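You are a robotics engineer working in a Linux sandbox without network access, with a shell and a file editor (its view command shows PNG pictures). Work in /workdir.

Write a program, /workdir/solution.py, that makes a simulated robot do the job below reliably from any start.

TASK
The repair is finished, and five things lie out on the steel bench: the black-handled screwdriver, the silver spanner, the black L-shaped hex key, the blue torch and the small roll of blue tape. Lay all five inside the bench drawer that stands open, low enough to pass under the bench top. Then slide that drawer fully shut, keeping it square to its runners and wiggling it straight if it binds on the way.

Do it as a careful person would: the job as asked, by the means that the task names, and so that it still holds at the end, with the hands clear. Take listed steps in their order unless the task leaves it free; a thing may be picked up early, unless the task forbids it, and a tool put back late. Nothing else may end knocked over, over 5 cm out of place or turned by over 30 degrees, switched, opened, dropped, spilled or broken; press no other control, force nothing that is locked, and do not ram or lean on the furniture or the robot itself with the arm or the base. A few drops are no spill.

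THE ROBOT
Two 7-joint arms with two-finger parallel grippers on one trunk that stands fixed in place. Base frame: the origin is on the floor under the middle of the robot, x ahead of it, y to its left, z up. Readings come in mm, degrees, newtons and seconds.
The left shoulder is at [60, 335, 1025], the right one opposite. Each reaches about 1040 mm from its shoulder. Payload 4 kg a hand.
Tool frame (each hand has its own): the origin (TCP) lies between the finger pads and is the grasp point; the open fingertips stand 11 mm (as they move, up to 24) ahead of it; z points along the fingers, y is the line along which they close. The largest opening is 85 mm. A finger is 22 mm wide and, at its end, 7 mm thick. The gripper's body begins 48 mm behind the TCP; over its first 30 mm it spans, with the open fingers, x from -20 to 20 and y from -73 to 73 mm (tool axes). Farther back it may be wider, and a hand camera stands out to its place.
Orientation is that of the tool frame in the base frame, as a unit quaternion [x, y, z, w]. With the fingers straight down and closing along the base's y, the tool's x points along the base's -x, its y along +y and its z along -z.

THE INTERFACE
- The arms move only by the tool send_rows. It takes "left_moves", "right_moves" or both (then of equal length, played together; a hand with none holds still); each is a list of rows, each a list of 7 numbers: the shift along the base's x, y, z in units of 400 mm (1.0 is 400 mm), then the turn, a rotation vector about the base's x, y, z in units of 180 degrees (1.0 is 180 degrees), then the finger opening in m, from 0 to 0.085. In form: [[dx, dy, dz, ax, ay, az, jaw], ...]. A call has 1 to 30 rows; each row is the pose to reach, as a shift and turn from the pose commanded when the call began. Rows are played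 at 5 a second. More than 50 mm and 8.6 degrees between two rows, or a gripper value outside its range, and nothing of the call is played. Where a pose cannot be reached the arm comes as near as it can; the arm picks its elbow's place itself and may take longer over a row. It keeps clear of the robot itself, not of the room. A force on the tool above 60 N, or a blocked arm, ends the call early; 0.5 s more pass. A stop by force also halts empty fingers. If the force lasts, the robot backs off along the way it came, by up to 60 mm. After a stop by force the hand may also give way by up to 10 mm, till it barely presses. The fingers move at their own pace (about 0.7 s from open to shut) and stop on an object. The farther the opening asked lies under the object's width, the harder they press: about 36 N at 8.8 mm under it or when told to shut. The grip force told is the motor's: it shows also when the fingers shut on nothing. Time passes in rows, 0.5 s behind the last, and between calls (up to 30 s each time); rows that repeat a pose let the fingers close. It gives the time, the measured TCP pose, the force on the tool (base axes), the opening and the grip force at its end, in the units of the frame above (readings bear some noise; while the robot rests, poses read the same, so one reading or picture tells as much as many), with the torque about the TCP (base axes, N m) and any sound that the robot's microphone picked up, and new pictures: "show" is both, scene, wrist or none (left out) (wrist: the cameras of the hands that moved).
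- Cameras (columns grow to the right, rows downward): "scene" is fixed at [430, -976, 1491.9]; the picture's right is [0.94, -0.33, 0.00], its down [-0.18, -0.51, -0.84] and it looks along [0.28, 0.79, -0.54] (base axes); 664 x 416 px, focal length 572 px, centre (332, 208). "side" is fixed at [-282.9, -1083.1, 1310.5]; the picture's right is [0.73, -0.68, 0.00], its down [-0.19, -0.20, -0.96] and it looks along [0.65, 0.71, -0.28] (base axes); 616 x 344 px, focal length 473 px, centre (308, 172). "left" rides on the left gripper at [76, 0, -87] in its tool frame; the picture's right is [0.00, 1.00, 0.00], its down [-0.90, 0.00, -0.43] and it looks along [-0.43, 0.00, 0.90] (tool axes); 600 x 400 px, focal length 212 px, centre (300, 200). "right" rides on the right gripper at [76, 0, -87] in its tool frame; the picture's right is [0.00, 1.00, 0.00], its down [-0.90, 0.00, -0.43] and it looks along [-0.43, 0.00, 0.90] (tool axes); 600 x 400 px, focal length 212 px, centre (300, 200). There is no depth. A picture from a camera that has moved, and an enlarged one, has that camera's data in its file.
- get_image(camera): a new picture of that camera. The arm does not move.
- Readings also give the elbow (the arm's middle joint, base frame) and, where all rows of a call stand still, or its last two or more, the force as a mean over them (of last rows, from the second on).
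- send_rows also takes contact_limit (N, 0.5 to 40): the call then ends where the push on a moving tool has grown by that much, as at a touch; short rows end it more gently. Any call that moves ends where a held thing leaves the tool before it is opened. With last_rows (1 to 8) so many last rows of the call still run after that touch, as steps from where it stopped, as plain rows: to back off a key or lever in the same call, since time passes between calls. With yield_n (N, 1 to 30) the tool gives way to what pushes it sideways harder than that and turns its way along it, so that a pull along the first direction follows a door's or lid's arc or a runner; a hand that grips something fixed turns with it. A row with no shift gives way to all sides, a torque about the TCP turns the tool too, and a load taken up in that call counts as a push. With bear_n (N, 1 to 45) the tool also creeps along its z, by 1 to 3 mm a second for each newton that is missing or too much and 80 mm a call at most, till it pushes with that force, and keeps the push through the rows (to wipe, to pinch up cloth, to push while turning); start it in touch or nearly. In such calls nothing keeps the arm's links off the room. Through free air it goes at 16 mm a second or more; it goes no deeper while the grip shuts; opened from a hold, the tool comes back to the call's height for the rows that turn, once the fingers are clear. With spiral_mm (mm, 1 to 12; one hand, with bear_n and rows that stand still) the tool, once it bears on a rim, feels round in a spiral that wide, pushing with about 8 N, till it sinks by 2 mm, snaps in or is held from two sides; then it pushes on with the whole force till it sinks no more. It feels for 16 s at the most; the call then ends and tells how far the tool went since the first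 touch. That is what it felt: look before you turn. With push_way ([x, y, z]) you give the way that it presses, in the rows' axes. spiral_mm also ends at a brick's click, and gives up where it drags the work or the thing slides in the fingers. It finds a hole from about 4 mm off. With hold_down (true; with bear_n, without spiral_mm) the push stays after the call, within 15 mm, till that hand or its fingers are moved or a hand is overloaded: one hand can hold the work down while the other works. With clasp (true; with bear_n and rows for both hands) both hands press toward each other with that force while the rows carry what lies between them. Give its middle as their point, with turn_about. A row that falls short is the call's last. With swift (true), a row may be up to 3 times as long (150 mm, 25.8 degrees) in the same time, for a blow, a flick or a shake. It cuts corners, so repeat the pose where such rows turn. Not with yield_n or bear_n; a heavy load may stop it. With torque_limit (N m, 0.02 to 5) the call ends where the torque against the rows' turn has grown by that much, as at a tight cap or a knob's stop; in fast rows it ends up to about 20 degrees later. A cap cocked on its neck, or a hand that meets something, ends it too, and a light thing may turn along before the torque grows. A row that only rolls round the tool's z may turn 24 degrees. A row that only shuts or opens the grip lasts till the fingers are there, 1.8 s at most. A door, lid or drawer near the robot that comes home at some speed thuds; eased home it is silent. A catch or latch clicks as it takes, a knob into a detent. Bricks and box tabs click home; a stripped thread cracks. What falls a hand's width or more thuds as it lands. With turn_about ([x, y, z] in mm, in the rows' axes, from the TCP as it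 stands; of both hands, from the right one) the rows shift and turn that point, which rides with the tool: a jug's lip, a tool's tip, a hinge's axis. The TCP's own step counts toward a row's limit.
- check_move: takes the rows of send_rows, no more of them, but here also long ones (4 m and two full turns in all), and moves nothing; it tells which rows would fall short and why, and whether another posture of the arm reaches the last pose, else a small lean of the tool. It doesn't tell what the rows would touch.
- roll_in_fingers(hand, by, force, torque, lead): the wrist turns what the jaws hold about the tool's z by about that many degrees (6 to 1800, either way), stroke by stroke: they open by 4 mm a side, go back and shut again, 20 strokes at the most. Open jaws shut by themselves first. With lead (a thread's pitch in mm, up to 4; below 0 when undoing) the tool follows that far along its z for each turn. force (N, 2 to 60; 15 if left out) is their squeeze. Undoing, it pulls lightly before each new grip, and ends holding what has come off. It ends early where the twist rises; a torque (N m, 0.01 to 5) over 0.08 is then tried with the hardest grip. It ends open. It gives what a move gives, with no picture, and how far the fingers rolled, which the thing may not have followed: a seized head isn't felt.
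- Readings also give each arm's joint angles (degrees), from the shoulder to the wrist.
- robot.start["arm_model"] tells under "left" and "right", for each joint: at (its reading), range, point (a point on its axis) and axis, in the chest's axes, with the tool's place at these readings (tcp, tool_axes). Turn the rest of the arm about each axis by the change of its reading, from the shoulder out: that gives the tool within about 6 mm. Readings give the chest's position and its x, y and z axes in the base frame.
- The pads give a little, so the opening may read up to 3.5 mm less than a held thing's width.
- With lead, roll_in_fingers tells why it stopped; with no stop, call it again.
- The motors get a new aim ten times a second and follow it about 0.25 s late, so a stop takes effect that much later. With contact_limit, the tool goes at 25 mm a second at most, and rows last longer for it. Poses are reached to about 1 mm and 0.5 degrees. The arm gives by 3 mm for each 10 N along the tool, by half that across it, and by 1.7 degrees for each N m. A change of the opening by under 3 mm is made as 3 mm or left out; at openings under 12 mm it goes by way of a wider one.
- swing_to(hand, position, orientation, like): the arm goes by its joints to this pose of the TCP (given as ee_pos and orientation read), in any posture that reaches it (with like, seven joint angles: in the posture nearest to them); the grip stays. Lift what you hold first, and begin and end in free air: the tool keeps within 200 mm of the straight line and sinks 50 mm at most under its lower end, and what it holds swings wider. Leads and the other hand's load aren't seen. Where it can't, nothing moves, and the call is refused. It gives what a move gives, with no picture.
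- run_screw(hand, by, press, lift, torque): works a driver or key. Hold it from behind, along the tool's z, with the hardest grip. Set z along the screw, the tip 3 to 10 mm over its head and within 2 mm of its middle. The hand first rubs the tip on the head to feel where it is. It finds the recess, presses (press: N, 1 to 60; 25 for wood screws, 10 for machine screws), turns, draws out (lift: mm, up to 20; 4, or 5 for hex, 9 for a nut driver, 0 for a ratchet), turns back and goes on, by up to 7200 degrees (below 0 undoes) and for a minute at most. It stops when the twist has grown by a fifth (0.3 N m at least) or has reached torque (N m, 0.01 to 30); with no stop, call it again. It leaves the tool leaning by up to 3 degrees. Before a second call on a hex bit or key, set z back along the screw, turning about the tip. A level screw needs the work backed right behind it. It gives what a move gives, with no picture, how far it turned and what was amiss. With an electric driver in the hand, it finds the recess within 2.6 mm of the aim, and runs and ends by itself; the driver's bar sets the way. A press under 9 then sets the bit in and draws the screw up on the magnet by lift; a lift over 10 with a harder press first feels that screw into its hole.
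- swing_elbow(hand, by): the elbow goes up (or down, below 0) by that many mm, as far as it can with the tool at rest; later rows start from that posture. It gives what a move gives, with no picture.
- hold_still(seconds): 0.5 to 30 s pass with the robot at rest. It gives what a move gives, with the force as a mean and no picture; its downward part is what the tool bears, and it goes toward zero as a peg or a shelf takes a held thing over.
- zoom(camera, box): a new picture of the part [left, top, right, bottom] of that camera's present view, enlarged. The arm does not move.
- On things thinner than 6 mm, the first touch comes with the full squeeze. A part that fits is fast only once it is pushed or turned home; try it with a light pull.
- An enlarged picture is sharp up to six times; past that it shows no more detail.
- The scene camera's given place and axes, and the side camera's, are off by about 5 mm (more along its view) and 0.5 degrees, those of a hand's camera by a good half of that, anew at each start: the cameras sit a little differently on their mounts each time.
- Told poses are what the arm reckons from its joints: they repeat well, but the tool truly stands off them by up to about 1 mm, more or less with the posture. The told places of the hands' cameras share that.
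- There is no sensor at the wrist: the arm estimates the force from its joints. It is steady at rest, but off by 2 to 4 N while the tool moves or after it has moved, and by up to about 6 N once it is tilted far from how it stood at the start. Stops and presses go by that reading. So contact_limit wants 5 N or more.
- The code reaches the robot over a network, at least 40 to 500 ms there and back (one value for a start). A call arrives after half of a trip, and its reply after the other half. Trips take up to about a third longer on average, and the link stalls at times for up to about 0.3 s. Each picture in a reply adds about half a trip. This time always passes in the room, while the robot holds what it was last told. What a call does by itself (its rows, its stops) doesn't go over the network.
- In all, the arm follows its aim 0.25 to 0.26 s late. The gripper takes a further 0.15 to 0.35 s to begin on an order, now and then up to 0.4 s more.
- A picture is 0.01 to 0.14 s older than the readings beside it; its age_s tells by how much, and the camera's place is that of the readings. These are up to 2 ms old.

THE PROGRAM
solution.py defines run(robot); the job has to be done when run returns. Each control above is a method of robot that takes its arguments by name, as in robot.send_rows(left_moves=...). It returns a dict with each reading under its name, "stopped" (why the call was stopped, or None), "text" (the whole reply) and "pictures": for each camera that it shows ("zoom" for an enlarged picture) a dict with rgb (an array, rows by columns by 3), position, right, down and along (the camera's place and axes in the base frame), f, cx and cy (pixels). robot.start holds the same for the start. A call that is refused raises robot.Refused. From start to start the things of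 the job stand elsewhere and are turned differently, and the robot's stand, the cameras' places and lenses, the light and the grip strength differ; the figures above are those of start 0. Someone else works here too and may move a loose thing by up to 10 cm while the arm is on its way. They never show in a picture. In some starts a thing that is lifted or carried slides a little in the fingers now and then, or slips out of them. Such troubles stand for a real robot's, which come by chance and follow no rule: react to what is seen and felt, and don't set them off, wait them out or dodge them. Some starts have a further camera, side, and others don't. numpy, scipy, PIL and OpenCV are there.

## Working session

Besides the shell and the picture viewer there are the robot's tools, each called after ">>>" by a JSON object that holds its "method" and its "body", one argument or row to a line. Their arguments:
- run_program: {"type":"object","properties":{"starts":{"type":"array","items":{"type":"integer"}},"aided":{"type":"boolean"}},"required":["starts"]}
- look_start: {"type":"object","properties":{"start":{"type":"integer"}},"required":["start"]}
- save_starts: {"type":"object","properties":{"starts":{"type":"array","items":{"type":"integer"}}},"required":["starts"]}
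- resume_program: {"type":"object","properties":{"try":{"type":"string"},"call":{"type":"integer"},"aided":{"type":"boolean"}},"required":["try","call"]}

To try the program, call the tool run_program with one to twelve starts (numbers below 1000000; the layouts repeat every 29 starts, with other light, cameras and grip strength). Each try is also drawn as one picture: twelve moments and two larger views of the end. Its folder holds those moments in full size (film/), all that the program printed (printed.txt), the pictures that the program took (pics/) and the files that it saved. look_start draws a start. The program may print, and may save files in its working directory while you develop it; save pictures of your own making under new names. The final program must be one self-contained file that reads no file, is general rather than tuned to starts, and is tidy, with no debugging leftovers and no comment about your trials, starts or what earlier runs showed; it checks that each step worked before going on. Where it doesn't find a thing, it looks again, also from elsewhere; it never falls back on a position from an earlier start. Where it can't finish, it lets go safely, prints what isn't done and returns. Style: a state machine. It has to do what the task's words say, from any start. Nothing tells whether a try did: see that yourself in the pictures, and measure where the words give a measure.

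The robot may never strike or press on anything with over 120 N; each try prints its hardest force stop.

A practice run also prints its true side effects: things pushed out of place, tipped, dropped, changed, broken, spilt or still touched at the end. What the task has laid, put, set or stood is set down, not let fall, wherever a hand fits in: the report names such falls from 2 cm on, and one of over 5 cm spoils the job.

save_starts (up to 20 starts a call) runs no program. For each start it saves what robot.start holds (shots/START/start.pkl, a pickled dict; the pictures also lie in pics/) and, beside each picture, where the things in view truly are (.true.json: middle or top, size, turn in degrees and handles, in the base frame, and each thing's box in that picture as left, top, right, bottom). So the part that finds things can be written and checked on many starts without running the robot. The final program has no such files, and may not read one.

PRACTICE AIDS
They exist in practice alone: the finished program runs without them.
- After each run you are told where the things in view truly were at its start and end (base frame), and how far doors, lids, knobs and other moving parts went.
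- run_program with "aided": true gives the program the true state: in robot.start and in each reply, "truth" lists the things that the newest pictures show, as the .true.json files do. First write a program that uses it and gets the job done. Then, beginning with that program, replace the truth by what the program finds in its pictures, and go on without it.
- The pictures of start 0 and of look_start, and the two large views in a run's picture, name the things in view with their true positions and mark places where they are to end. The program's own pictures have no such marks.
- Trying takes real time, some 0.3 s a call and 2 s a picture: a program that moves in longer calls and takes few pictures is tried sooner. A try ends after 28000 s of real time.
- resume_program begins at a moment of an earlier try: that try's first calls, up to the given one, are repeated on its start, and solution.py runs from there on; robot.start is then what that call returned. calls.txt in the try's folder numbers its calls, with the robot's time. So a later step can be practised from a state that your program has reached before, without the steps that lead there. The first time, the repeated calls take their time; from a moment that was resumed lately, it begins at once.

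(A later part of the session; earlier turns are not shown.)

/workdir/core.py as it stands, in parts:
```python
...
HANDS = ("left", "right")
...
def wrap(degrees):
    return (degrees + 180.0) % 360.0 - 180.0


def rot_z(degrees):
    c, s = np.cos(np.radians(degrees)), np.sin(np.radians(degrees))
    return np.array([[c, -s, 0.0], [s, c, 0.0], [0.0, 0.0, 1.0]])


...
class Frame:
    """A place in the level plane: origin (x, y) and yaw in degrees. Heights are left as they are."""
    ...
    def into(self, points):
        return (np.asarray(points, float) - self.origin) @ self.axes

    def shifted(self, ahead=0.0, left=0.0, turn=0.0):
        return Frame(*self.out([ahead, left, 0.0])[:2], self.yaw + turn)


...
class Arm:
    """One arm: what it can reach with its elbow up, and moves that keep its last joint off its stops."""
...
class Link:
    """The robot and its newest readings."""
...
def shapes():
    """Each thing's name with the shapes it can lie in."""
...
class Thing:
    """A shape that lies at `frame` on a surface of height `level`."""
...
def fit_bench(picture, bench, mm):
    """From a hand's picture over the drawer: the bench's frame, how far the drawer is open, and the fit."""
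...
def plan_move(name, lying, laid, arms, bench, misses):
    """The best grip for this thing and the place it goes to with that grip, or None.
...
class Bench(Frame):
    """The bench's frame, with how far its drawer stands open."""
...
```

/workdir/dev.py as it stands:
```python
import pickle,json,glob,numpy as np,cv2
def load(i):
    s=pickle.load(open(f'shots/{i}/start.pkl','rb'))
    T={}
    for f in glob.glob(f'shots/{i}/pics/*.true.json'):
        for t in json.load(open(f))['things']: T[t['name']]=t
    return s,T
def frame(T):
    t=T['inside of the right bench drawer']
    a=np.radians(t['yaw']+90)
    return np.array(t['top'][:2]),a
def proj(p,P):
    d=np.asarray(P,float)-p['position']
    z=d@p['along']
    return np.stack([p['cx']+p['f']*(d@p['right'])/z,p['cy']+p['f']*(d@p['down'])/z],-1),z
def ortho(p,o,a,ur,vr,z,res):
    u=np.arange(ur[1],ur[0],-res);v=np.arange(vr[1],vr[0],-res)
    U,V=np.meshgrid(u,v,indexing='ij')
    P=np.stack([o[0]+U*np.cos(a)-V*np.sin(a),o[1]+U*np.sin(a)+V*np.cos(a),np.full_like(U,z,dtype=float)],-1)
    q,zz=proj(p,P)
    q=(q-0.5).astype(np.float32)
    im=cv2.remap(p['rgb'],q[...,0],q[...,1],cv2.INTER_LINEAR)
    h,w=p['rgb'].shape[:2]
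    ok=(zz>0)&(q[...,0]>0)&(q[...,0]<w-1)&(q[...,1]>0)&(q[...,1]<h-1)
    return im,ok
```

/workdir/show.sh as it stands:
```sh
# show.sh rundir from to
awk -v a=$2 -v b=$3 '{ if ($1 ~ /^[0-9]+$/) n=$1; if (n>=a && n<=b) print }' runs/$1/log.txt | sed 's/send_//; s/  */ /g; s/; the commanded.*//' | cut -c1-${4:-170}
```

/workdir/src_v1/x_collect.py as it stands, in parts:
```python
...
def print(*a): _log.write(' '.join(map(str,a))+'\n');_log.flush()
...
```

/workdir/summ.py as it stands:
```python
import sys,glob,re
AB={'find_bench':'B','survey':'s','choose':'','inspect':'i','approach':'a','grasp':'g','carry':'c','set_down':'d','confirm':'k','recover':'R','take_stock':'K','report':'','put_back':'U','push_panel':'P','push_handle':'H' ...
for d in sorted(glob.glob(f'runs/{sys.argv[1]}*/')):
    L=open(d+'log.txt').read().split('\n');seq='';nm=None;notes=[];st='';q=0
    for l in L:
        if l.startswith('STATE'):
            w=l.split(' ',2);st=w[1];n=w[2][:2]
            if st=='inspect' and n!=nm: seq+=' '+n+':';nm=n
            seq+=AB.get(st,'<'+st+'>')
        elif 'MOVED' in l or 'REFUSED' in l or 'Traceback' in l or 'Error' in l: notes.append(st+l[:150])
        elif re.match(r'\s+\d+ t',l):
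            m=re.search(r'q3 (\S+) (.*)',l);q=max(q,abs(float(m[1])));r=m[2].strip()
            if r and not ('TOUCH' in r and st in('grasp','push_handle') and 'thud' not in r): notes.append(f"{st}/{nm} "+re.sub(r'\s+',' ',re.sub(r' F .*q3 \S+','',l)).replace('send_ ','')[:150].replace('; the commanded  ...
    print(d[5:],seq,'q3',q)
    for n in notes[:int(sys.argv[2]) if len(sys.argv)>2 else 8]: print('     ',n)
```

```bash
cd /workdir; nproc; cat > e12.py <<'E'
from core import *
from dev import load,frame
import time,sys
from multiprocessing import Pool
def sim(k):
    rs=np.random.RandomState(k);i=k%29
    s,T=load(i);o,a=frame(T);B=Bench(Frame(*o,np.degrees(a)).shifted(-10),258)
    class R: start=s
    l=Link(R);arms=[Arm(l,h) for h in HANDS];n='hex key'
    out=lambda t:min(np.hypot(*(t.middle-a.shoulder)[:2]) for a in arms)
    d=rot_z(rs.uniform(0,360))@[rs.uniform(0,100),0,0]
    t=Thing(shapes()[n][rs.randint(2)],Frame(*(np.array(T[n]['centre'])+d)[:2],rs.uniform(0,360)),800)
    x,y,_=B.into(t.middle)
    if x<20 or y<-335: return None
    seq=f"{i} out {out(t):.0f} at {x:.0f},{y:.0f}:"
    for rep in range(4):
        t0=time.time();r=plan_move(n,{n:t},{},arms,B,Counter())
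        if r is None: return seq+' FAIL'
        g,t=r
        if t.level<800: return seq+' ok' if rep else 'ok'
        seq+=f" R{g.pitch}/{g.opening:.0f}>{out(t):.0f}" if isinstance(g,Rake) else f" N h{g.hold.x}>{out(t):.0f}"
    return seq+' LOOP'
if __name__=='__main__':
    with Pool(2) as P: r=P.map(sim,range(200))
    print(r.count('ok'))
    for x in r:
        if x and x!='ok': print(x)
E
python3 e12.py; python3 e4.py > v/e4.txt; grep -c . v/e4.txt; grep -E "FAIL|\[" v/e4.txt | sed -E 's/\|[a-z]{2} [lr][^|[]*//g' | cut -c1-110; python3 e9.py
```

```text
2
132
18 out 703 at 148,-253: N h43.7>666 ok
19 out 763 at 248,-75: R20/60>654 ok
21 out 851 at 293,-216: R40/20>726 N h-32.0>683 ok
24 out 770 at 359,-154: R20/60>640 ok
25 out 735 at 134,-321: N h-32.0>690 ok
26 out 787 at 183,-48: R40/60>740 N h43.7>685 ok
0 out 731 at 131,-313: N h-32.0>690 ok
12 out 707 at 274,-308: N h43.7>681 ok
15 out 713 at 210,-227: N h43.7>672 ok
18 out 824 at 252,-148: R30/60>714 ok
19 out 795 at 275,-109: R30/60>671 ok
21 out 800 at 242,-224: R30/60>714 ok
23 out 753 at 251,-334: R20/0>643 ok
24 out 730 at 323,-183: N h-32.0>677 ok
26 out 882 at 282,-43: R40/60>783 R20/60>693 ok
1 out 744 at 288,-245: R20/0>619 ok
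12 out 791 at 360,-283: R20/60>661 ok
14 out 729 at 127,-233: N h-32.0>691 ok
17 out 715 at 87,-188: N h43.7>679 ok
19 out 749 at 242,-150: R30/0>661 ok
21 out 776 at 218,-225: R20/60>652 ok
23 out 729 at 229,-305: N h43.7>690 ok
24 out 713 at 281,-74: N h43.7>685 ok
26 out 825 at 236,-86: R30/60>701 ok
10 out 738 at 277,-264: N h-32.0>690 ok
17 out 740 at 107,-167: N h43.7>693 ok
18 out 770 at 207,-195: R20/60>661 ok
19 out 800 at 281,-114: R30/60>714 ok
21 out 823 at 265,-222: R65/60>733 N h43.7>686 ok
23 out 799 at 299,-288: R30/20>674 ok
26 out 791 at 205,-103: R20/60>681 ok
12 out 737 at 304,-313: N h43.7>682 ok
18 out 750 at 195,-253: R10/60>660 ok
21 out 830 at 273,-228: R30/60>706 ok
25 out 740 at 139,-305: N h43.7>690 ok
26 out 823 at 247,-129: R30/60>698 ok
15 out 722 at 221,-246: N h43.7>691 ok
21 out 813 at 241,-146: R50/60>727 ok
26 out 722 at 153,-171: N h43.7>681 ok
1 out 736 at 283,-263: R20/20>627 ok
10 out 758 at 273,-160: R20/60>672 ok
18 out 735 at 180,-249: R58/20>650 ok
21 out 829 at 272,-231: R20/20>704 ok
1
0 [sc l20/18 h-46]|[he r0/0 h44]|[to r40/6 h2]
Counter({'Grip20': 41, 'Grip0': 39, 'Grip30': 19, 'Grip40': 15, 'Grip10': 14, 'Grip58': 10, 'Rake50': 7, 'Grip50': 6, 'Rake40': 5, 'Rake20': 4, 'Rake58': 4, 'Rake30': 3, 'Rake10': 3, 'FAIL 1': 3, 'FAIL 2': 1})
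FAIL 17 torch out 1019 at [ 378. -102.] yaw 53 clutter 60
FAIL 18 tape out 1036 at [446.  48.] yaw 162 clutter 44
FAIL 25 torch out 1041 at [423. -97.] yaw -178 clutter -2
FAIL 17 tape out 1015 at [406. 150.] yaw -139 clutter 83multiprocessing.pool.RemoteTraceback: 
"""
Traceback (most recent call last):
  File "/workdir/e4.py", line 18, in sim
    out.append(f"[{n[:2]} {g.arm.name[0]}{g.pitch}/{g.roll} h{g.hold.x:.0f}]");ly[n]=p;continue
                                                    ^^^^^^
AttributeError: 'Rake' object has no attribute 'roll'
"""

The above exception was the direct cause of the following exception:

Traceback (most recent call last):
  File "/workdir/e4.py", line 26, in <module>
    for r in P.imap(sim,range(29)): print(r)
             ~~~~~~^^^^^^^^^^^^^^^
AttributeError: 'Rake' object has no attribute 'roll'
```

```bash
cd /workdir; sed -i 's|{g.pitch}/{g.roll} h{g.hold.x:.0f}\]");|{g.pitch}"+("R]" if isinstance(g,Rake) else f"/{g.roll} h{g.hold.x:.0f}]"));|' e4.py; python3 e4.py > v/e4.txt; python3 - <<'E'
import re
for l in open('/workdir/v/e4.txt'):
    x=re.findall(r'\[.*?\]|\w+ FAIL|\b[wtg][0-4]\b',l)
    if x: print(l.split()[0],*x,l.split()[-1])
E
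```

```text
0 [sc l20/18 h-46] [he r0/0 h44] [to r40/6 h2] 1s
1 [he r10R] [to r30/0 h2] 1s
2 [to r30/-24 h2] 0s
4 [ta r20/0 h0] 1s
5 t3 0s
7 t3 2s
10 [he r0/0 h44] 0s
14 [to r40/0 h66] 0s
15 [sc l20/18 h-46] [ta l40/0 h0] [to r50/0 h2] 0s
16 [ta l40R] 2s
17 [ta l40/0 h0] [to r50/-12 h2] 1s
18 [he r0/0 h44] [ta l50/0 h0] [to r40/6 h2] 0s
20 [ta l30/0 h0] 0s
21 [sc l50/0 h-46] [he r40R] [he r20R] g2 1s
22 [ta l50/0 h0] 0s
23 [he r20R] 0s
25 [to r40/0 h66] 2s
26 [he r20R] [to r40/6 h2] 1s
```

>>> {"method": "run_program", "body": {
  "starts": [1,16,21,23,26,10,25,22],
  "aided": true
}}

```text
start 1: the program ran to its end; ended at 420 s after 183 calls; force stops 0; side effects: none; picture: runs/028_start1/film.png
truly, at the start (base frame, mm): hex key middle [784.0, -236.0, 803.0], turned -94.0 degrees; inside of the right bench drawer top [520.0, 2.0, 639.0], turned -90.0 degrees; cross screwdriver middle [587.0, 334.0, 815.0], turned -3.0 degrees; spanner middle [614.0, -141.0, 804.0], turned 100.0 degrees; insulating tape middle [761.0, 239.0, 809.0], turned -5.0 degrees; torch middle [894.0, -96.0, 822.0], turned 15.0 degrees; right bench drawer middle [418.0, 2.0, 673.0], slid to 260.0 (shut 0.0, open 340.0)
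truly, at the end (base frame, mm): hex key middle [709.0, -133.0, 642.0], turned -90.0 degrees; cross screwdriver middle [647.0, -91.0, 654.0], turned -90.0 degrees; spanner middle [691.0, 28.0, 643.0], turned 90.0 degrees; insulating tape middle [696.0, 160.0, 648.0], turned 71.0 degrees; torch middle [631.0, 105.0, 661.0], turned 104.0 degrees; right bench drawer middle [678.0, 2.0, 673.0], slid to 0.0 (shut 0.0, open 340.0)
truly, parts that move: right bench drawer slides from 0 (shut) to 340 (open) mm: 260 at the start, -0 to 260 on the way, 0 at the end; tare button slides from 0 (shut) to 2 (open) mm: -0 at the start, -0 to -0 on the way, -0 at the end; left bench drawer slides from 0 (shut) to 340 (open) mm: 0 at the start, 0 to 0 on the way, 0 at the end
All five things are in the drawer and it is shut.

start 16: the program ran to its end; ended at 390 s after 176 calls; force stops 0; side effects: none; picture: runs/028_start16/film.png
truly, at the start (base frame, mm): hex key middle [577.0, -227.0, 803.0], turned 20.0 degrees; inside of the right bench drawer top [520.0, 52.0, 639.0], turned -90.0 degrees; cross screwdriver middle [609.0, 335.0, 815.0], turned -34.0 degrees; spanner middle [566.0, -89.0, 804.0], turned 140.0 degrees; insulating tape middle [878.0, 135.0, 809.0], turned -98.0 degrees; torch middle [795.0, 101.0, 822.0], turned -95.0 degrees; right bench drawer middle [418.0, 52.0, 673.0], slid to 260.0 (shut 0.0, open 340.0)
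truly, at the end (base frame, mm): hex key middle [711.0, -85.0, 642.0], turned -90.0 degrees; cross screwdriver middle [651.0, -41.0, 654.0], turned -89.0 degrees; spanner middle [695.0, 72.0, 643.0], turned 91.0 degrees; insulating tape middle [703.0, 208.0, 648.0], turned -18.0 degrees; torch middle [637.0, 160.0, 661.0], turned -90.0 degrees; right bench drawer middle [678.0, 52.0, 673.0], slid to 0.0 (shut 0.0, open 340.0)
truly, parts that move: right bench drawer slides from 0 (shut) to 340 (open) mm: 260 at the start, -0 to 260 on the way, 0 at the end
All five things are in the drawer and it is shut.

start 21: the program ran to its end; ended at 752 s after 309 calls; force stops 0; side effects: none; picture: runs/028_start21/film.png
truly, at the start (base frame, mm): hex key middle [875.0, -223.0, 803.0], turned -21.0 degrees; inside of the right bench drawer top [620.0, 2.0, 639.0], turned -90.0 degrees; cross screwdriver middle [853.0, 52.0, 815.0], turned 118.0 degrees; spanner middle [679.0, 68.0, 804.0], turned 6.0 degrees; insulating tape middle [864.0, 264.0, 809.0], turned -134.0 degrees; torch middle [720.0, -280.0, 822.0], turned 104.0 degrees; right bench drawer middle [518.0, 2.0, 673.0], slid to 260.0 (shut 0.0, open 340.0)
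truly, at the end (base frame, mm): hex key middle [763.0, 58.0, 642.0], turned 85.0 degrees; cross screwdriver middle [745.0, 97.0, 654.0], turned 84.0 degrees; spanner middle [786.0, -92.0, 643.0], turned -89.0 degrees; insulating tape middle [784.0, 141.0, 648.0], turned -133.0 degrees; torch middle [747.0, -102.0, 661.0], turned -104.0 degrees; right bench drawer middle [778.0, 2.0, 673.0], slid to 0.6 (shut 0.0, open 340.0)
truly, parts that move: right bench drawer slides from 0 (shut) to 340 (open) mm: 260 at the start, -0 to 260 on the way, 0.6 at the end; tare button slides from 0 (shut) to 2 (open) mm: -0 at the start, -0 to -0 on the way, -0 at the end
Not done: the drawer is not shut.

start 23: the program ran to its end; ended at 408 s after 175 calls; force stops 0; side effects: none; picture: runs/028_start23/film.png
truly, at the start (base frame, mm): hex key middle [810.0, -380.0, 803.0], turned 2.0 degrees; inside of the right bench drawer top [570.0, -48.0, 639.0], turned -90.0 degrees; cross screwdriver middle [719.0, 244.0, 815.0], turned -32.0 degrees; spanner middle [591.0, -73.0, 804.0], turned 103.0 degrees; insulating tape middle [655.0, 96.0, 809.0], turned 24.0 degrees; torch middle [738.0, -68.0, 822.0], turned 143.0 degrees; right bench drawer middle [468.0, -48.0, 673.0], slid to 260.0 (shut 0.0, open 340.0)
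truly, at the end (base frame, mm): hex key middle [762.0, -184.0, 642.0], turned -89.0 degrees; cross screwdriver middle [699.0, -137.0, 654.0], turned -89.0 degrees; spanner middle [744.0, -25.0, 643.0], turned 91.0 degrees; insulating tape middle [738.0, 106.0, 648.0], turned -50.0 degrees; torch middle [694.0, 55.0, 661.0], turned 105.0 degrees; right bench drawer middle [728.0, -48.0, 673.0], slid to 0.0 (shut 0.0, open 340.0)
truly, parts that move: right bench drawer slides from 0 (shut) to 340 (open) mm: 260 at the start, -0 to 260 on the way, 0 at the end
All five things are in the drawer and it is shut.

start 26: the program ran to its end; ended at 391 s after 184 calls; force stops 0; side effects: none; picture: runs/028_start26/film.png
truly, at the start (base frame, mm): hex key middle [811.0, -95.0, 803.0], turned 125.0 degrees; inside of the right bench drawer top [620.0, 2.0, 639.0], turned -90.0 degrees; cross screwdriver middle [769.0, 305.0, 815.0], turned 128.0 degrees; spanner middle [682.0, -257.0, 804.0], turned 38.0 degrees; insulating tape middle [866.0, 130.0, 809.0], turned 6.0 degrees; torch middle [956.0, -168.0, 822.0], turned 166.0 degrees; right bench drawer middle [518.0, 2.0, 673.0], slid to 260.0 (shut 0.0, open 340.0)
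truly, at the end (base frame, mm): hex key middle [806.0, -137.0, 642.0], turned -91.0 degrees; cross screwdriver middle [748.0, 97.0, 654.0], turned 86.0 degrees; spanner middle [792.0, 20.0, 643.0], turned 90.0 degrees; insulating tape middle [803.0, 139.0, 648.0], turned 48.0 degrees; torch middle [741.0, -96.0, 661.0], turned -91.0 degrees; right bench drawer middle [778.0, 2.0, 673.0], slid to 0.0 (shut 0.0, open 340.0)
truly, parts that move: right bench drawer slides from 0 (shut) to 340 (open) mm: 260 at the start, 0 to 260 on the way, 0 at the end
All five things are in the drawer and it is shut.

start 10: the program ran to its end; ended at 372 s after 167 calls; force stops 0; side effects: none; picture: runs/028_start10/film.png
truly, at the start (base frame, mm): hex key middle [737.0, -129.0, 803.0], turned 93.0 degrees; inside of the right bench drawer top [520.0, 52.0, 639.0], turned -90.0 degrees; cross screwdriver middle [785.0, 334.0, 815.0], turned -25.0 degrees; spanner middle [560.0, -44.0, 804.0], turned 119.0 degrees; insulating tape middle [764.0, 16.0, 809.0], turned 110.0 degrees; torch middle [858.0, -111.0, 822.0], turned -3.0 degrees; right bench drawer middle [418.0, 52.0, 673.0], slid to 260.0 (shut 0.0, open 340.0)
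truly, at the end (base frame, mm): hex key middle [683.0, -86.0, 642.0], turned 90.0 degrees; cross screwdriver middle [644.0, -41.0, 654.0], turned -89.0 degrees; spanner middle [693.0, 75.0, 643.0], turned 91.0 degrees; insulating tape middle [704.0, 208.0, 648.0], turned 121.0 degrees; torch middle [627.0, 157.0, 661.0], turned 105.0 degrees; right bench drawer middle [678.0, 52.0, 673.0], slid to 0.0 (shut 0.0, open 340.0)
truly, parts that move: right bench drawer slides from 0 (shut) to 340 (open) mm: 260 at the start, -0 to 260.7 on the way, 0 at the end; tare button slides from 0 (shut) to 2 (open) mm: -0 at the start, -0 to -0 on the way, -0 at the end
All five things are in the drawer and it is shut.

start 25: the program ran to its end; ended at 395 s after 178 calls; force stops 0; side effects: none; picture: runs/028_start25/film.png
truly, at the start (base frame, mm): hex key middle [754.0, -327.0, 803.0], turned 75.0 degrees; inside of the right bench drawer top [670.0, -48.0, 639.0], turned -90.0 degrees; cross screwdriver middle [796.0, 348.0, 815.0], turned 68.0 degrees; spanner middle [745.0, 141.0, 804.0], turned -99.0 degrees; insulating tape middle [831.0, -27.0, 809.0], turned -129.0 degrees; torch middle [1020.0, -180.0, 822.0], turned -178.0 degrees; right bench drawer middle [568.0, -48.0, 673.0], slid to 260.0 (shut 0.0, open 340.0)
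truly, at the end (base frame, mm): hex key middle [859.0, 75.0, 642.0], turned -91.0 degrees; cross screwdriver middle [799.0, 44.0, 654.0], turned -91.0 degrees; spanner middle [844.0, -63.0, 643.0], turned -89.0 degrees; insulating tape middle [854.0, -203.0, 648.0], turned 172.0 degrees; torch middle [795.0, -170.0, 661.0], turned 89.0 degrees; right bench drawer middle [828.0, -48.0, 673.0], slid to 0.1 (shut 0.0, open 340.0)
truly, parts that move: right bench drawer slides from 0 (shut) to 340 (open) mm: 260 at the start, 0 to 262.9 on the way, 0.1 at the end
All five things are in the drawer and it is shut.

start 22: the program ran to its end; ended at 414 s after 187 calls; force stops 0; side effects: none; picture: runs/028_start22/film.png
truly, at the start (base frame, mm): hex key middle [678.0, -353.0, 803.0], turned -21.0 degrees; inside of the right bench drawer top [570.0, -48.0, 639.0], turned -90.0 degrees; cross screwdriver middle [605.0, 389.0, 815.0], turned 109.0 degrees; spanner middle [624.0, -154.0, 804.0], turned -129.0 degrees; insulating tape middle [977.0, 121.0, 809.0], turned 156.0 degrees; torch middle [797.0, -255.0, 822.0], turned 100.0 degrees; right bench drawer middle [468.0, -48.0, 673.0], slid to 260.0 (shut 0.0, open 340.0)
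truly, at the end (base frame, mm): hex key middle [758.0, -188.0, 642.0], turned -91.0 degrees; cross screwdriver middle [695.0, -135.0, 654.0], turned 89.0 degrees; spanner middle [746.0, -32.0, 643.0], turned -90.0 degrees; insulating tape middle [741.0, 99.0, 648.0], turned 80.0 degrees; torch middle [685.0, 50.0, 661.0], turned 105.0 degrees; right bench drawer middle [728.0, -48.0, 673.0], slid to 0.0 (shut 0.0, open 340.0)
truly, parts that move: right bench drawer slides from 0 (shut) to 340 (open) mm: 260 at the start, -0 to 260 on the way, 0 at the end; tare button slides from 0 (shut) to 2 (open) mm: -0 at the start, -0 to -0 on the way, -0 at the end; left bench drawer slides from 0 (shut) to 340 (open) mm: 0 at the start, 0 to 0 on the way, 0 at the end
All five things are in the drawer and it is shut.
```

```bash
cd /workdir; python3 summ.py 028 8; grep -h RAKE runs/028*/log.txt
```

```text
028_start1/ Bs sc:iagcdk sp:iagcdk he:iagcdk ta:iagcdk to:iagcdiagcdkKPPHF q3 50.7
      push_handle/to  176 t402 r 16 10.0 [ -9.6 0.5 696.9] w 9.6 row 10 (right hand): TOUCH thud
028_start10/ Bs sc:iagcdk sp:iagcdk he:iagcdiagcdk ta:iagcdk to:iagcdkKPPHF q3 37.1
028_start16/ Bs sc:iagcdk sp:iagcdk he:iagcdk ta:iNiagcdk to:iagcdkKPPHHF q3 74.0
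028_start21/ Bs sc:iagcdiagcdk sp:iagcdk he:iNiNis ta:iagcdk to:iagcdkKs he:iagcdkKPPHHHHHHF q3 88.4
      push_handle  REFUSED 261 swing_to it found no way there; nothing moved
028_start22/ Bs sc:iagcdk sp:iagcdk he:iagcdk ta:iagcdiagcdk to:iagcdkKPPHF q3 68.8
      push_handle/to  178 t391 r 16 10.0 [-11.7 0.8 696.9] w 10.1 thud
028_start23/ Bs sc:iagcdk sp:iagcdk he:iNiagcdk ta:iagcdk to:iagcdkKPPHF q3 56.4
      push_handle/to  166 t385 r 16 10.0 [-11.5 -1.9 696.5] w 9.6 thud
028_start25/ Bs sc:iagcdk sp:iagcdk he:iagcdk ta:iagcdk to:iagcdiagcdkKPPHF q3 70.3
      set_down/to  121 t269 r 2 8.0 [ 48.2 -264.6 841.2] w 44.1 row 2 (right hand): TOUCH 
028_start26/ Bs sc:iagcdk sp:iagcdk he:iNiagcdk ta:iagcdk to:iagcdiagcdkKPPHF q3 67.1
  RAKE left 40 60.0 [385.4  58.8 830.9] [342.7 100.8 817. ] gap 8 veer -30
  RAKE right 40 0.0 [ 322.8 -235.2  825.5] [ 188.7 -269.5  803. ] gap 10 veer 15
  RAKE right 20 20.0 [ 246.6 -283.   826.5] [  74.6 -206.3  803. ] gap 0 veer -30
  RAKE right 20 20.0 [ 246.6 -283.   826.5] [  74.6 -206.3  803. ] gap 0 veer -30
  RAKE right 20 60.0 [ 274.9 -376.2  821.6] [ 159.  -237.5  803. ] gap 99 veer -45
  RAKE right 20 60.0 [226.7 -71.  821.6] [  94.5 -167.3  803. ] gap 24 veer 15
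```

```bash
cd /workdir; sh show.sh 028_start21 76 112 190 | grep -v "STATE choose"; echo ......; sh show.sh 028_start21 222 310 150
```

```text
 76 t168 l 14 [-319.9 755.5 1045.3] w 85.1 F [0.4, -1.1, -1.1] q3 55.9 
 77 t171 swing l 0 [-320.3 755.5 1045. ] w 85.1 F [-1.0, 0.4, -0.6] q3 1.9 
 78 t175 r 15 [ -19.1 -635.9 986.1] w 85.1 F [-0.2, -0.5, -1.6] q3 4.1 
 79 t179 r 15 [ 214. -251.5 929.7] w 85.1 F [-0.2, -0.3, -0.6] q3 -1.1 
 80 get_image
 SEEN to 0.87 [ 121. -298.] [10. 4.] | he 0.93 [ 273. -237.] [-1. -0.] | ta 0.85 [277. 246.] [-2. 4.] | sc* 0.96 [-107. 92.] [5. 1.] | sp* 0.69 [-76. -99.] [-3. 0.]
 RAKE right 40 0.0 [ 322.8 -235.2 825.5] [ 188.7 -269.5 803. ] gap 10 veer 15
STATE draw_near hex key
 81 t182 r 4 [ 323.3 -236.2 905.6] w 0.0 F [1.6, 1.6, 0.3] q3 -10.4 
 82 t184 r 3 [ 322.7 -235.3 869.4] w 0.0 F [-0.6, 1.7, 1.4] q3 -11.3 
 83 t186 r 8 5.0 [ 323.2 -234.7 834.3] w 0.0 F [0.3, 1.1, -0.3] q3 -11.9 
 84 t188 r 6 5.0 [ 322.9 -235.5 825.7] w 0.0 F [-0.1, 0.6, 1.5] q3 -11.7 
 85 t192 r 19 12.0 [ 238.6 -268.4 825.9] w 0.0 F [1.1, 0.8, -0.3] q3 -18.3 
 86 t194 r 5 [ 246.8 -264.8 871.5] w 0.0 F [0.1, -0.1, -2.4] q3 -16.7 
STATE inspect hex key
 87 t196 r 1 [ 246.2 -264.8 902.3] w 0.0 F [0.5, 0.5, 0.3] q3 -15.8 
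 88 t198 r 5 [ 148.7 -281.2 940.4] w 85.1 F [1.4, 0.6, -1.1] q3 -1.9 
 89 t199 r 2 [ 149.3 -281.1 938.6] w 85.1 F [0.8, 0.3, 0.2] q3 -2.2 
 90 get_image
 SEEN to 0.70 [ 116. -287.] [-1. 2.] | he 0.93 [ 192. -261.] [-0. -1.] | ta 0.85 [277. 246.] [-2. 4.] | sc* 0.96 [-107. 92.] [5. 1.] | sp* 0.69 [-76. -99.] [-3. 0.]
 RAKE right 20 20.0 [ 246.6 -283. 826.5] [ 74.6 -206.3 803. ] gap 0 veer -30
STATE draw_near hex key
 91 t204 r 7 [ 246.3 -283.5 905.1] w 20.0 F [-0.9, 0.7, -1.1] q3 9.2 
 92 t205 r 3 [ 246.7 -282.9 871.5] w 20.0 F [-0.4, 2.2, 0.9] q3 9.5 
 93 t207 r 8 5.0 [ 246.5 -283.1 834.7] w 20.0 F [0.9, 1.1, -0.7] q3 9.4 
 94 t209 r 6 5.0 [ 246.4 -282.7 826.4] w 20.0 F [0.8, 0.2, 0.7] q3 9.7 
 95 t212 r 14 12.0 [ 184.8 -253.8 827.1] w 20.0 F [-0.2, -1.0, -0.9] q3 10.8 
 96 t216 r 13 12.0 [ 129.7 -228.4 826.4] w 20.0 F [2.5, -0.1, 1.7] q3 12.3 
 97 t218 r 5 [ 136.3 -231.5 871.1] w 20.0 F [-0.4, -0.7, -2.3] q3 11.6 
STATE inspect hex key
 98 t219 r 1 [ 136.4 -232.2 905.1] w 20.0 F [0.5, 0.4, 0.1] q3 11.6 
 99 t221 r 4 [ 47. -192.6 941.4] w 84.8 F [1.4, 2.0, -0.6] q3 5.6 
 100 get_image
 SEEN to 0.77 [ 106. -284.] [-2. 0.] | ta 0.85 [277. 246.] [-2. 4.] | sc* 0.96 [-107. 92.] [5. 1.] | sp* 0.69 [-76. -99.] [-3. 0.]
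 RAKE right 20 20.0 [ 246.6 -283. 826.5] [ 74.6 -206.3 803. ] gap 0 veer -30
STATE survey hex key
 101 t225 r 13 [ -79.5 -579.3 994.6] w 84.8 F [-0.8, 1.1, -0.7] q3 12.1 
 102 t228 r 12 [-364.5 -747.1 1045.9] w 84.8 F [1.7, 0.6, -0.1] q3 22.0 
 103 t232 l 12 [ -18. 675.3 1030.7] w 85.1 F [-1.3, 0.1, 0.7] q3 -8.9 
 104 t235 l 11 [ 210. 411.9 1018.4] w 85.1 F [-0.3, 0.1, -0.5] q3 -10.5 
 105 get_image
 106 t239 l 10 [ 258.3 95.4 1001.3] w 85.1 F [-1.6, -0.4, 1.1] q3 -8.0 
 107 get_image
 108 t245 l 18 [ 54.8 603.4 1023.6] w 85.1 F [-0.3, -1.9, 0.6] q3 -11.0 
 109 t249 l 17 [-321. 755.4 1045.1] w 85.1 F [-0.2, -0.6, -0.4] q3 1.3 
 110 t254 r 16 [ 4.5 -638. 1023.4] w 84.8 F [-0.3, 2.3, 0.3] q3 7.8 
 111 t258 r 16 [ 254.3 -215.1 998.7] w 84.8 F [-0.1, -0.6, -0.6] q3 5.9 
 112 get_image
......
 222 t516 r 3 [-199.5 0.3 740.3] w 24.5 F [-2.5, 0.3, 1.1] q3 -14.3 
 223 t520 r 15 18.0 [-140.7 -1.3 740.2] w 24.5 F [-4.6, -2.2, -0.1] q3 -15.6 
 224 t524 r 14 18.0 [-86.3 -2.6 740.1] w 24.5 F [-4.3, -4.1, 2.9] q3 -16.7 
 225 t526 r 3 [-86.2 -2.7 740.1] w 45.2 F [-2.2, 1.4, -0.6] q3 -16.7 
 226 t528 r 6 [-85.9 1.1 804.6] w 45.2 F [0.8, -0.6, -2.4] q3 -18.7 
 227 t529 r 3 [-85.8 2.1 905.3] w 45.2 F [1.0, 1.3, -0.8] q3 -20.9 
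STATE push_panel hex key
STATE push_handle hex key
 228 t531 r 5 [-172.3 -1.1 904.6] w 32.0 F [-0.4, 1.5, -1.6] q3 18.0 
 229 t533 r 8 [-172.5 0.6 749. ] w 32.0 F [-0.1, 1.3, 0.7] q3 49.9 
 230 t536 r 11 10.0 [-143.3 0. 706. ] w 32.0 F [-0.6, 2.0, -0.2] q3 51.9 
 231 t538 r 6 10.0 [-138.2 0.1 700.6] w 32.0 F [-2.4, 0.9, 0.0] q3 52.3 
 232 t540 r 3 [-137.9 0.2 700.7] w 10.1 F [-0.4, 0.7, 1.2] q3 52.3 
 233 t544 r 17 18.0 [-74.1 -1.8 696.6] w 10.1 F [-3.2, -1.5, 0.9] q3 65.3 
 234 t547 r 13 18.0 [-23. -3.4 696.6] w 10.1 F [-5.3, -3.4, 1.4] q3 67.9 
 235 t551 r 16 10.0 [-10. -3.8 696.4] w 10.1 F [-4.1, -6.7, 1.5] q3 68.1 
 236 t555 r 16 10.0 [ 2.2 -3.6 696.3] w 10.1 F [-5.8, -11.3, 0.8] q3 67.7 
 237 t557 r 5 16.0 [ 2.3 -3.5 696.2] w 10.1 F [-6.1, -14.0, 1.0] q3 67.8 
 238 t558 r 5 22.0 [ 2.4 -3.4 696.2] w 10.1 F [-6.0, -17.8, 0.3] q3 67.7 
 239 t561 r 3 [ 2.1 -3.2 695.8] w 28.4 F [-0.8, 0.6, 0.5] q3 67.5 
 240 t562 r 6 [-51. 14.8 735.8] w 28.4 F [0.4, 1.3, -0.5] q3 68.8 
 241 t565 r 5 [-50.4 14.9 905.3] w 28.4 F [1.2, 1.4, -1.6] q3 66.2 
STATE push_handle hex key
 242 t567 r 8 [-50.6 15.2 905.2] w 28.4 F [-0.5, 0.7, 1.1] q3 -14.7 
 243 t571 r 16 [ -43.2 -486. 977.6] w 28.4 F [-0.2, 1.6, 0.2] q3 4.5 
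 244 t575 r 15 [-364.6 -747.7 1044.9] w 28.4 F [1.8, 1.5, -0.2] q3 29.4 
 245 t579 l 15 [-16.9 469.7 975.5] w 32.8 F [-1.4, -0.5, 1.1] q3 5.4 
 246 t582 l 15 [-46.8 -0.1 904.8] w 32.8 F [-1.7, -0.1, 0.2] q3 59.5 
 247 t585 swing l 0 [-46.4 0.3 904.5] w 32.8 F [-2.0, 0.6, 1.5] q3 21.6 
 248 t588 l 8 [-46.9 -0.2 731.2] w 32.8 F [-2.5, 0.7, 1.0] q3 13.1 
 249 t591 l 11 10.0 [ -4.2 0.1 701.7] w 32.8 F [-3.0, -0.5, 1.3] q3 13.6 
 250 t593 l 6 10.0 [ 2.3 0.1 696.7] w 32.8 F [-2.8, -0.4, 1.4] q3 13.9 
 251 t595 l 3 [ 2.7 0.1 697.7] w 10.1 F [-0.5, -0.5, 4.7] q3 14.1 
 252 t596 l 2 10.0 [ 2.6 0.1 697.6] w 10.1 F [-1.2, -0.3, 5.8] q3 14.0 
 253 t597 l 2 16.0 [ 2.6 0.1 697.6] w 10.1 F [1.5, 0.4, 6.7] q3 13.7 
 254 t598 l 2 22.0 [ 2.5 0.1 697.6] w 10.1 F [0.3, 1.0, 8.2] q3 13.7 
 255 t601 l 3 [ 2.5 0.2 697.6] w 28.4 F [-1.2, 0.3, 2.3] q3 13.8 
 256 t602 l 6 [-52.6 -0.3 732.1] w 28.4 F [-1.7, 1.9, 0.7] q3 11.8 
 257 t604 l 5 [-52.9 -0.7 904.3] w 28.4 F [-2.4, 0.7, -1.4] q3 19.9 
STATE push_handle hex key
 258 t607 l 8 [-53. -0.3 904.9] w 28.4 F [0.0, -0.4, 0.7] q3 -32.8 
 259 t612 l 15 [-17.9 467.8 974.9] w 28.4 F [-0.7, -1.0, 0.1] q3 -40.2 
 260 t615 l 15 [-320.6 754.8 1044.7] w 28.4 F [1.2, -0.9, -0.6] q3 -64.3 
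 REFUSED 261 swing_to it found no way there; nothing moved
 262 t620 r 16 [ -35.2 -465.4 972.7] w 32.4 F [0.7, 1.3, 0.0] q3 -2.5 
 263 t624 r 15 [-46.8 0.6 906. ] w 32.4 F [-0.6, -0.8, -0.4] q3 61.0 
 264 t628 swing r 0 [-47.1 -0.1 905.1] w 32.4 F [0.3, 0.7, -1.1] q3 15.5 
 265 t630 r 8 [-46.9 0.3 730.8] w 32.4 F [-2.1, 0.0, -0.7] q3 8.5 
 266 t633 r 11 10.0 [ -3.7 -0.3 702.2] w 32.4 F [-0.9, 0.3, -0.8] q3 10.0 
 267 t635 r 6 10.0 [ 2.5 0.6 696.5] w 32.4 F [-0.4, -0.2, 1.4] q3 10.2 
 268 t637 r 3 [ 2.9 0.5 697.1] w 10.1 F [0.3, -0.1, 2.6] q3 10.1 
 269 t638 r 2 10.0 [ 2.8 0.5 697. ] w 10.1 F [1.7, 0.1, 2.9] q3 10.2 
 270 t639 r 1 16.0 [ 2.7 0.5 697.1] w 10.1 F [3.4, 1.7, 2.0] q3 10.1 
 271 t640 r 1 22.0 [ 2.5 0.5 697.1] w 10.1 F [3.5, 1.8, 2.3] q3 10.3 
 272 t642 r 3 [ 2.4 0.5 697.2] w 28.4 F [0.4, 0.5, 0.9] q3 10.1 
 273 t644 r 6 [-52.6 -1.2 733.9] w 28.4 F [0.2, -0.2, -1.6] q3 10.1 
 274 t646 r 5 [-53.1 -1.3 905.5] w 28.4 F [-0.2, 0.2, -1.2] q3 17.8 
STATE push_handle hex key
 275 t650 r 8 [-52.9 -1.6 905.3] w 32.4 F [-0.3, 1.4, 0.2] q3 51.4 
 276 t654 r 13 [-49.5 0.2 905. ] w 32.4 F [-1.4, 0.1, 0.4] q3 77.4 
 277 t658 r 13 [-46.2 0.5 904.2] w 32.4 F [-0.9, -0.7, -0.2] q3 82.3 
 278 t661 swing r 0 [-46.7 -0.1 904.9] w 32.4 F [-0.3, -0.3, 0.8] q3 64.7 
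 279 t663 r 8 [-46.9 0.3 731.1] w 32.4 F [1.0, 1.0, 0.3] q3 63.6 
 280 t666 r 11 10.0 [ -3.7 -0. 700.8] w 32.4 F [-1.8, 0.1, 0.4] q3 63.2 
 281 t667 r 5 10.0 [ 2.8 0.1 697.3] w 32.4 F [-1.2, 0.7, 0.7] q3 63.3 
 282 t669 r 3 [ 2.4 -0.2 696.7] w 10.1 F [-1.5, 1.0, 0.1] q3 63.6 
 283 t671 r 1 10.0 [ 2.5 -0.2 696.8] w 10.1 F [-1.1, 0.3, -2.3] q3 63.2 
 284 t672 r 1 16.0 [ 2.5 -0.1 696.8] w 10.1 F [-1.6, 1.2, -3.7] q3 63.0 
 285 t672 r 1 22.0 [ 2.5 -0.1 696.8] w 10.1 F [0.0, 0.5, -4.2] q3 63.3 
 286 t676 r 3 [ 2.8 -0.4 695.9] w 28.4 F [0.2, 1.3, 0.1] q3 64.0 
 287 t678 r 6 [-52.6 -0.3 734.5] w 28.4 F [-0.8, 0.0, -1.3] q3 64.7 
 288 t679 r 5 [-52.3 -0.2 905.5] w 28.4 F [0.4, 0.1, -0.5] q3 66.8 
STATE push_handle hex key
 289 t683 r 8 [-52. 0.1 904.8] w 28.4 F [0.3, 1.0, 0.5] q3 -23.0 
 290 t686 r 16 [ -49.8 -489.1 977.2] w 28.4 F [1.0, 1.5, 0.2] q3 -38.6 
 291 t691 r 15 [-363.3 -747.6 1044.8] w 28.4 F [0.5, -0.1, -1.2] q3 -65.1 
 292 t703 swing r 0 [-364.7 -747.8 1045.1] w 28.4 F [0.7, 1.2, 0.2] q3 2.1 
 293 t708 l 15 [-17.6 472. 974.6] w 32.4 F [-1.8, -1.3, 0.9] q3 -81.7 
 294 t712 l 15 [-45.9 -0.2 905.7] w 32.4 F [-2.3, 1.4, -0.2] q3 -52.1 
 295 t714 swing l 0 [-46.4 -0.9 905.5] w 32.4 F [-1.9, -0.3, -0.1] q3 -16.4 
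 296 t716 l 8 [-46.1 0.4 731.1] w 32.4 F [-2.0, 0.4, 1.3] q3 -13.1 
 297 t720 l 11 10.0 [ -4.7 -0.4 701.5] w 32.4 F [-2.3, 0.5, 0.9] q3 -10.5 
 298 t722 l 6 10.0 [ 1.8 -0.2 696.7] w 32.4 F [-2.3, 0.4, 1.2] q3 -10.9 
 299 t724 l 3 [ 2.4 -0.4 697.7] w 10.1 F [0.2, 0.8, 3.1] q3 -10.8 
 300 t725 l 2 10.0 [ 2.4 -0.4 697.6] w 10.1 F [-1.4, 1.0, 4.0] q3 -10.8 
 301 t726 l 2 16.0 [ 2.4 -0.4 697.6] w 10.1 F [-0.6, -0.5, 4.9] q3 -10.8 
 302 t727 l 2 22.0 [ 2.4 -0.4 697.7] w 10.1 F [-1.4, 0.2, 6.2] q3 -10.8 
 303 t730 l 3 [ 2.4 -0.4 697.7] w 28.4 F [-1.9, -0.8, -0.1] q3 -10.7 
 304 t732 l 6 [-52.5 0.7 732.6] w 28.4 F [-1.4, 0.0, -0.5] q3 -13.6 
 305 t733 l 5 [-52.3 1. 904.5] w 28.4 F [-1.4, -0.5, 0.3] q3 -15.6 
STATE push_handle hex key
STATE finish hex key
 306 t740 l 8 [-52.1 0.8 904.8] w 28.4 F [-1.1, 0.3, 0.5] q3 55.2 
 307 t743 l 15 [-18.4 467.7 975. ] w 28.4 F [-1.3, 0.3, -0.8] q3 72.0 
 308 t747 l 15 [-320.7 756.5 1044.6] w 28.4 F [-0.5, -0.6, 0.5] q3 88.4 
 309 t752 swing l 0 [-320.6 755.3 1045.6] w 28.4 F [0.1, -0.2, -0.5] q3 2.0 
STATE report hex key
```

```bash
cd /workdir; cat dev.py; cat > e13.py <<'E'
from core import *
from dev import load,frame
import pickle,glob,sys,re
for pat in sys.argv[1:]:
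  for d in sorted(glob.glob(f'runs/{pat}*/')):
    k=int(re.search(r'start(\d+)',d)[1]); fs=sorted(glob.glob(d+'p*_survey.pkl'))
    if not fs: continue
    s,T=load(k%29);o,a=frame(T);B=Frame(*o,np.degrees(a)).shifted(-10)
    b=pickle.load(open(fs[0],'rb'))['bench']
    out=[]
    for f in sorted(glob.glob(d+'p*_find_bench.pkl')):
        fr,op,sc=fit_bench(pickle.load(open(f,'rb'))['pic'],B.shifted(3,-4,0.7),30.)
        out.append(f"{B.into(fr.origin)[:2].round()} {wrap(fr.yaw-B.yaw):.1f} {op:.0f} {sc:.2f}")
    print(d[5:],B.into([*b[:2],0])[:2].round(),round(wrap(b[2]-B.yaw),1),b[3],'|',' | '.join(out))
E
python3 e13.py 011 012 028
```

```text
import pickle,json,glob,numpy as np,cv2
def load(i):
    s=pickle.load(open(f'shots/{i}/start.pkl','rb'))
    T={}
    for f in glob.glob(f'shots/{i}/pics/*.true.json'):
        for t in json.load(open(f))['things']: T[t['name']]=t
    return s,T
def frame(T):
    t=T['inside of the right bench drawer']
    a=np.radians(t['yaw']+90)
    return np.array(t['top'][:2]),a
def proj(p,P):
    d=np.asarray(P,float)-p['position']
    z=d@p['along']
    return np.stack([p['cx']+p['f']*(d@p['right'])/z,p['cy']+p['f']*(d@p['down'])/z],-1),z
def ortho(p,o,a,ur,vr,z,res):
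    u=np.arange(ur[1],ur[0],-res);v=np.arange(vr[1],vr[0],-res)
    U,V=np.meshgrid(u,v,indexing='ij')
    P=np.stack([o[0]+U*np.cos(a)-V*np.sin(a),o[1]+U*np.sin(a)+V*np.cos(a),np.full_like(U,z,dtype=float)],-1)
    q,zz=proj(p,P)
    q=(q-0.5).astype(np.float32)
    im=cv2.remap(p['rgb'],q[...,0],q[...,1],cv2.INTER_LINEAR)
    h,w=p['rgb'].shape[:2]
    ok=(zz>0)&(q[...,0]>0)&(q[...,0]<w-1)&(q[...,1]>0)&(q[...,1]<h-1)
    return im,ok
011_start0/ [-2.  0.] 0.3 255.0 | [-3.  2.] -0.1 255 0.30 | [-2. -2.] 0.7 255 0.36
011_start10/ [0. 0.] 0.1 263.0 | [ 0. -4.] -0.3 263 0.33 | [0. 4.] 0.6 263 0.42
011_start11/ [-2.  2.] -0.3 257.0 | [-1. -1.] -0.4 257 0.34 | [-4.  1.] 0.0 257 0.44
011_start12/ [1. 4.] 0.5 261.0 | [1. 2.] -0.0 262 0.30 | [1. 6.] 1.1 260 0.29
011_start6/ [-0. -1.] 0.0 259.0 | [ 1. -4.] -0.5 260 0.30 | [-0.  3.] 0.7 258 0.36
011_start7/ [2. 0.] 0.2 260.0 | [ 2. -4.] -0.1 260 0.32 | [1. 2.] 0.4 260 0.26
011_start8/ [-1.  2.] 0.6 257.0 | [0. 5.] 0.3 258 0.30 | [-3.  0.] 1.1 256 0.37
011_start9/ [1. 3.] 0.9 258.0 | [-0. -4.] 0.3 259 0.30 | [2. 9.] 1.4 257 0.30
012_start13/ [0. 1.] -0.1 259.5 | [-0. -4.] -0.4 260 0.38 | [2. 5.] 0.1 260 0.42
012_start14/ [-1.  1.] -0.0 259.0 | [1. 1.] -0.7 260 0.30 | [-3.  2.] 0.7 258 0.35
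012_start17/ [1. 2.] 0.2 260.5 | [ 3. -1.] -0.4 261 0.28 | [-1.  5.] 1.2 258 0.30
012_start18/ [1. 0.] 0.2 260.5 | [-1. -4.] -0.3 261 0.30 | [3. 4.] 0.4 260 0.30
012_start6/ [-0. -1.] 0.1 258.5 | [ 0. -2.] -0.2 259 0.30 | [-0.  1.] 0.5 258 0.37
012_start9/ [0. 3.] 1.0 258.0 | [-2. -4.] 0.2 258 0.30 | [ 2. 10.] 1.2 257 0.29
028_start1/ [-2.  0.] -0.2 256.5 | [-2.  3.] -0.5 256 0.39 | [-1. -0.] 0.2 257 0.43
028_start10/ [0. 1.] 0.3 263.0 | [-0. -4.] -0.2 263 0.31 | [0. 2.] 0.5 263 0.41
028_start16/ [0. 1.] 0.7 258.0 | [ 1. -1.] 0.4 259 0.27 | [-1.  2.] 0.7 257 0.25
028_start21/ [-13.   4.] 1.7 241.0 | [-28.   9.] 3.4 222 0.24 | [ 1. -1.] -0.0 260 0.27
028_start22/ [ 0. -1.] -0.2 259.0 | [ 1. -3.] -0.9 258 0.31 | [-1. -0.] 0.4 259 0.41
028_start23/ [1. 3.] 0.7 258.0 | [1. 7.] 0.1 259 0.30 | [-0. -1.] 1.2 257 0.30
028_start25/ [-1.  2.] -0.1 257.0 | [-1.  6.] 0.0 258 0.30 | [-0. -5.] 0.1 257 0.29
028_start26/ [-2. -1.] -0.4 258.5 | [-1. -0.] -0.8 258 0.31 | [-5. -1.] 0.0 257 0.43
```

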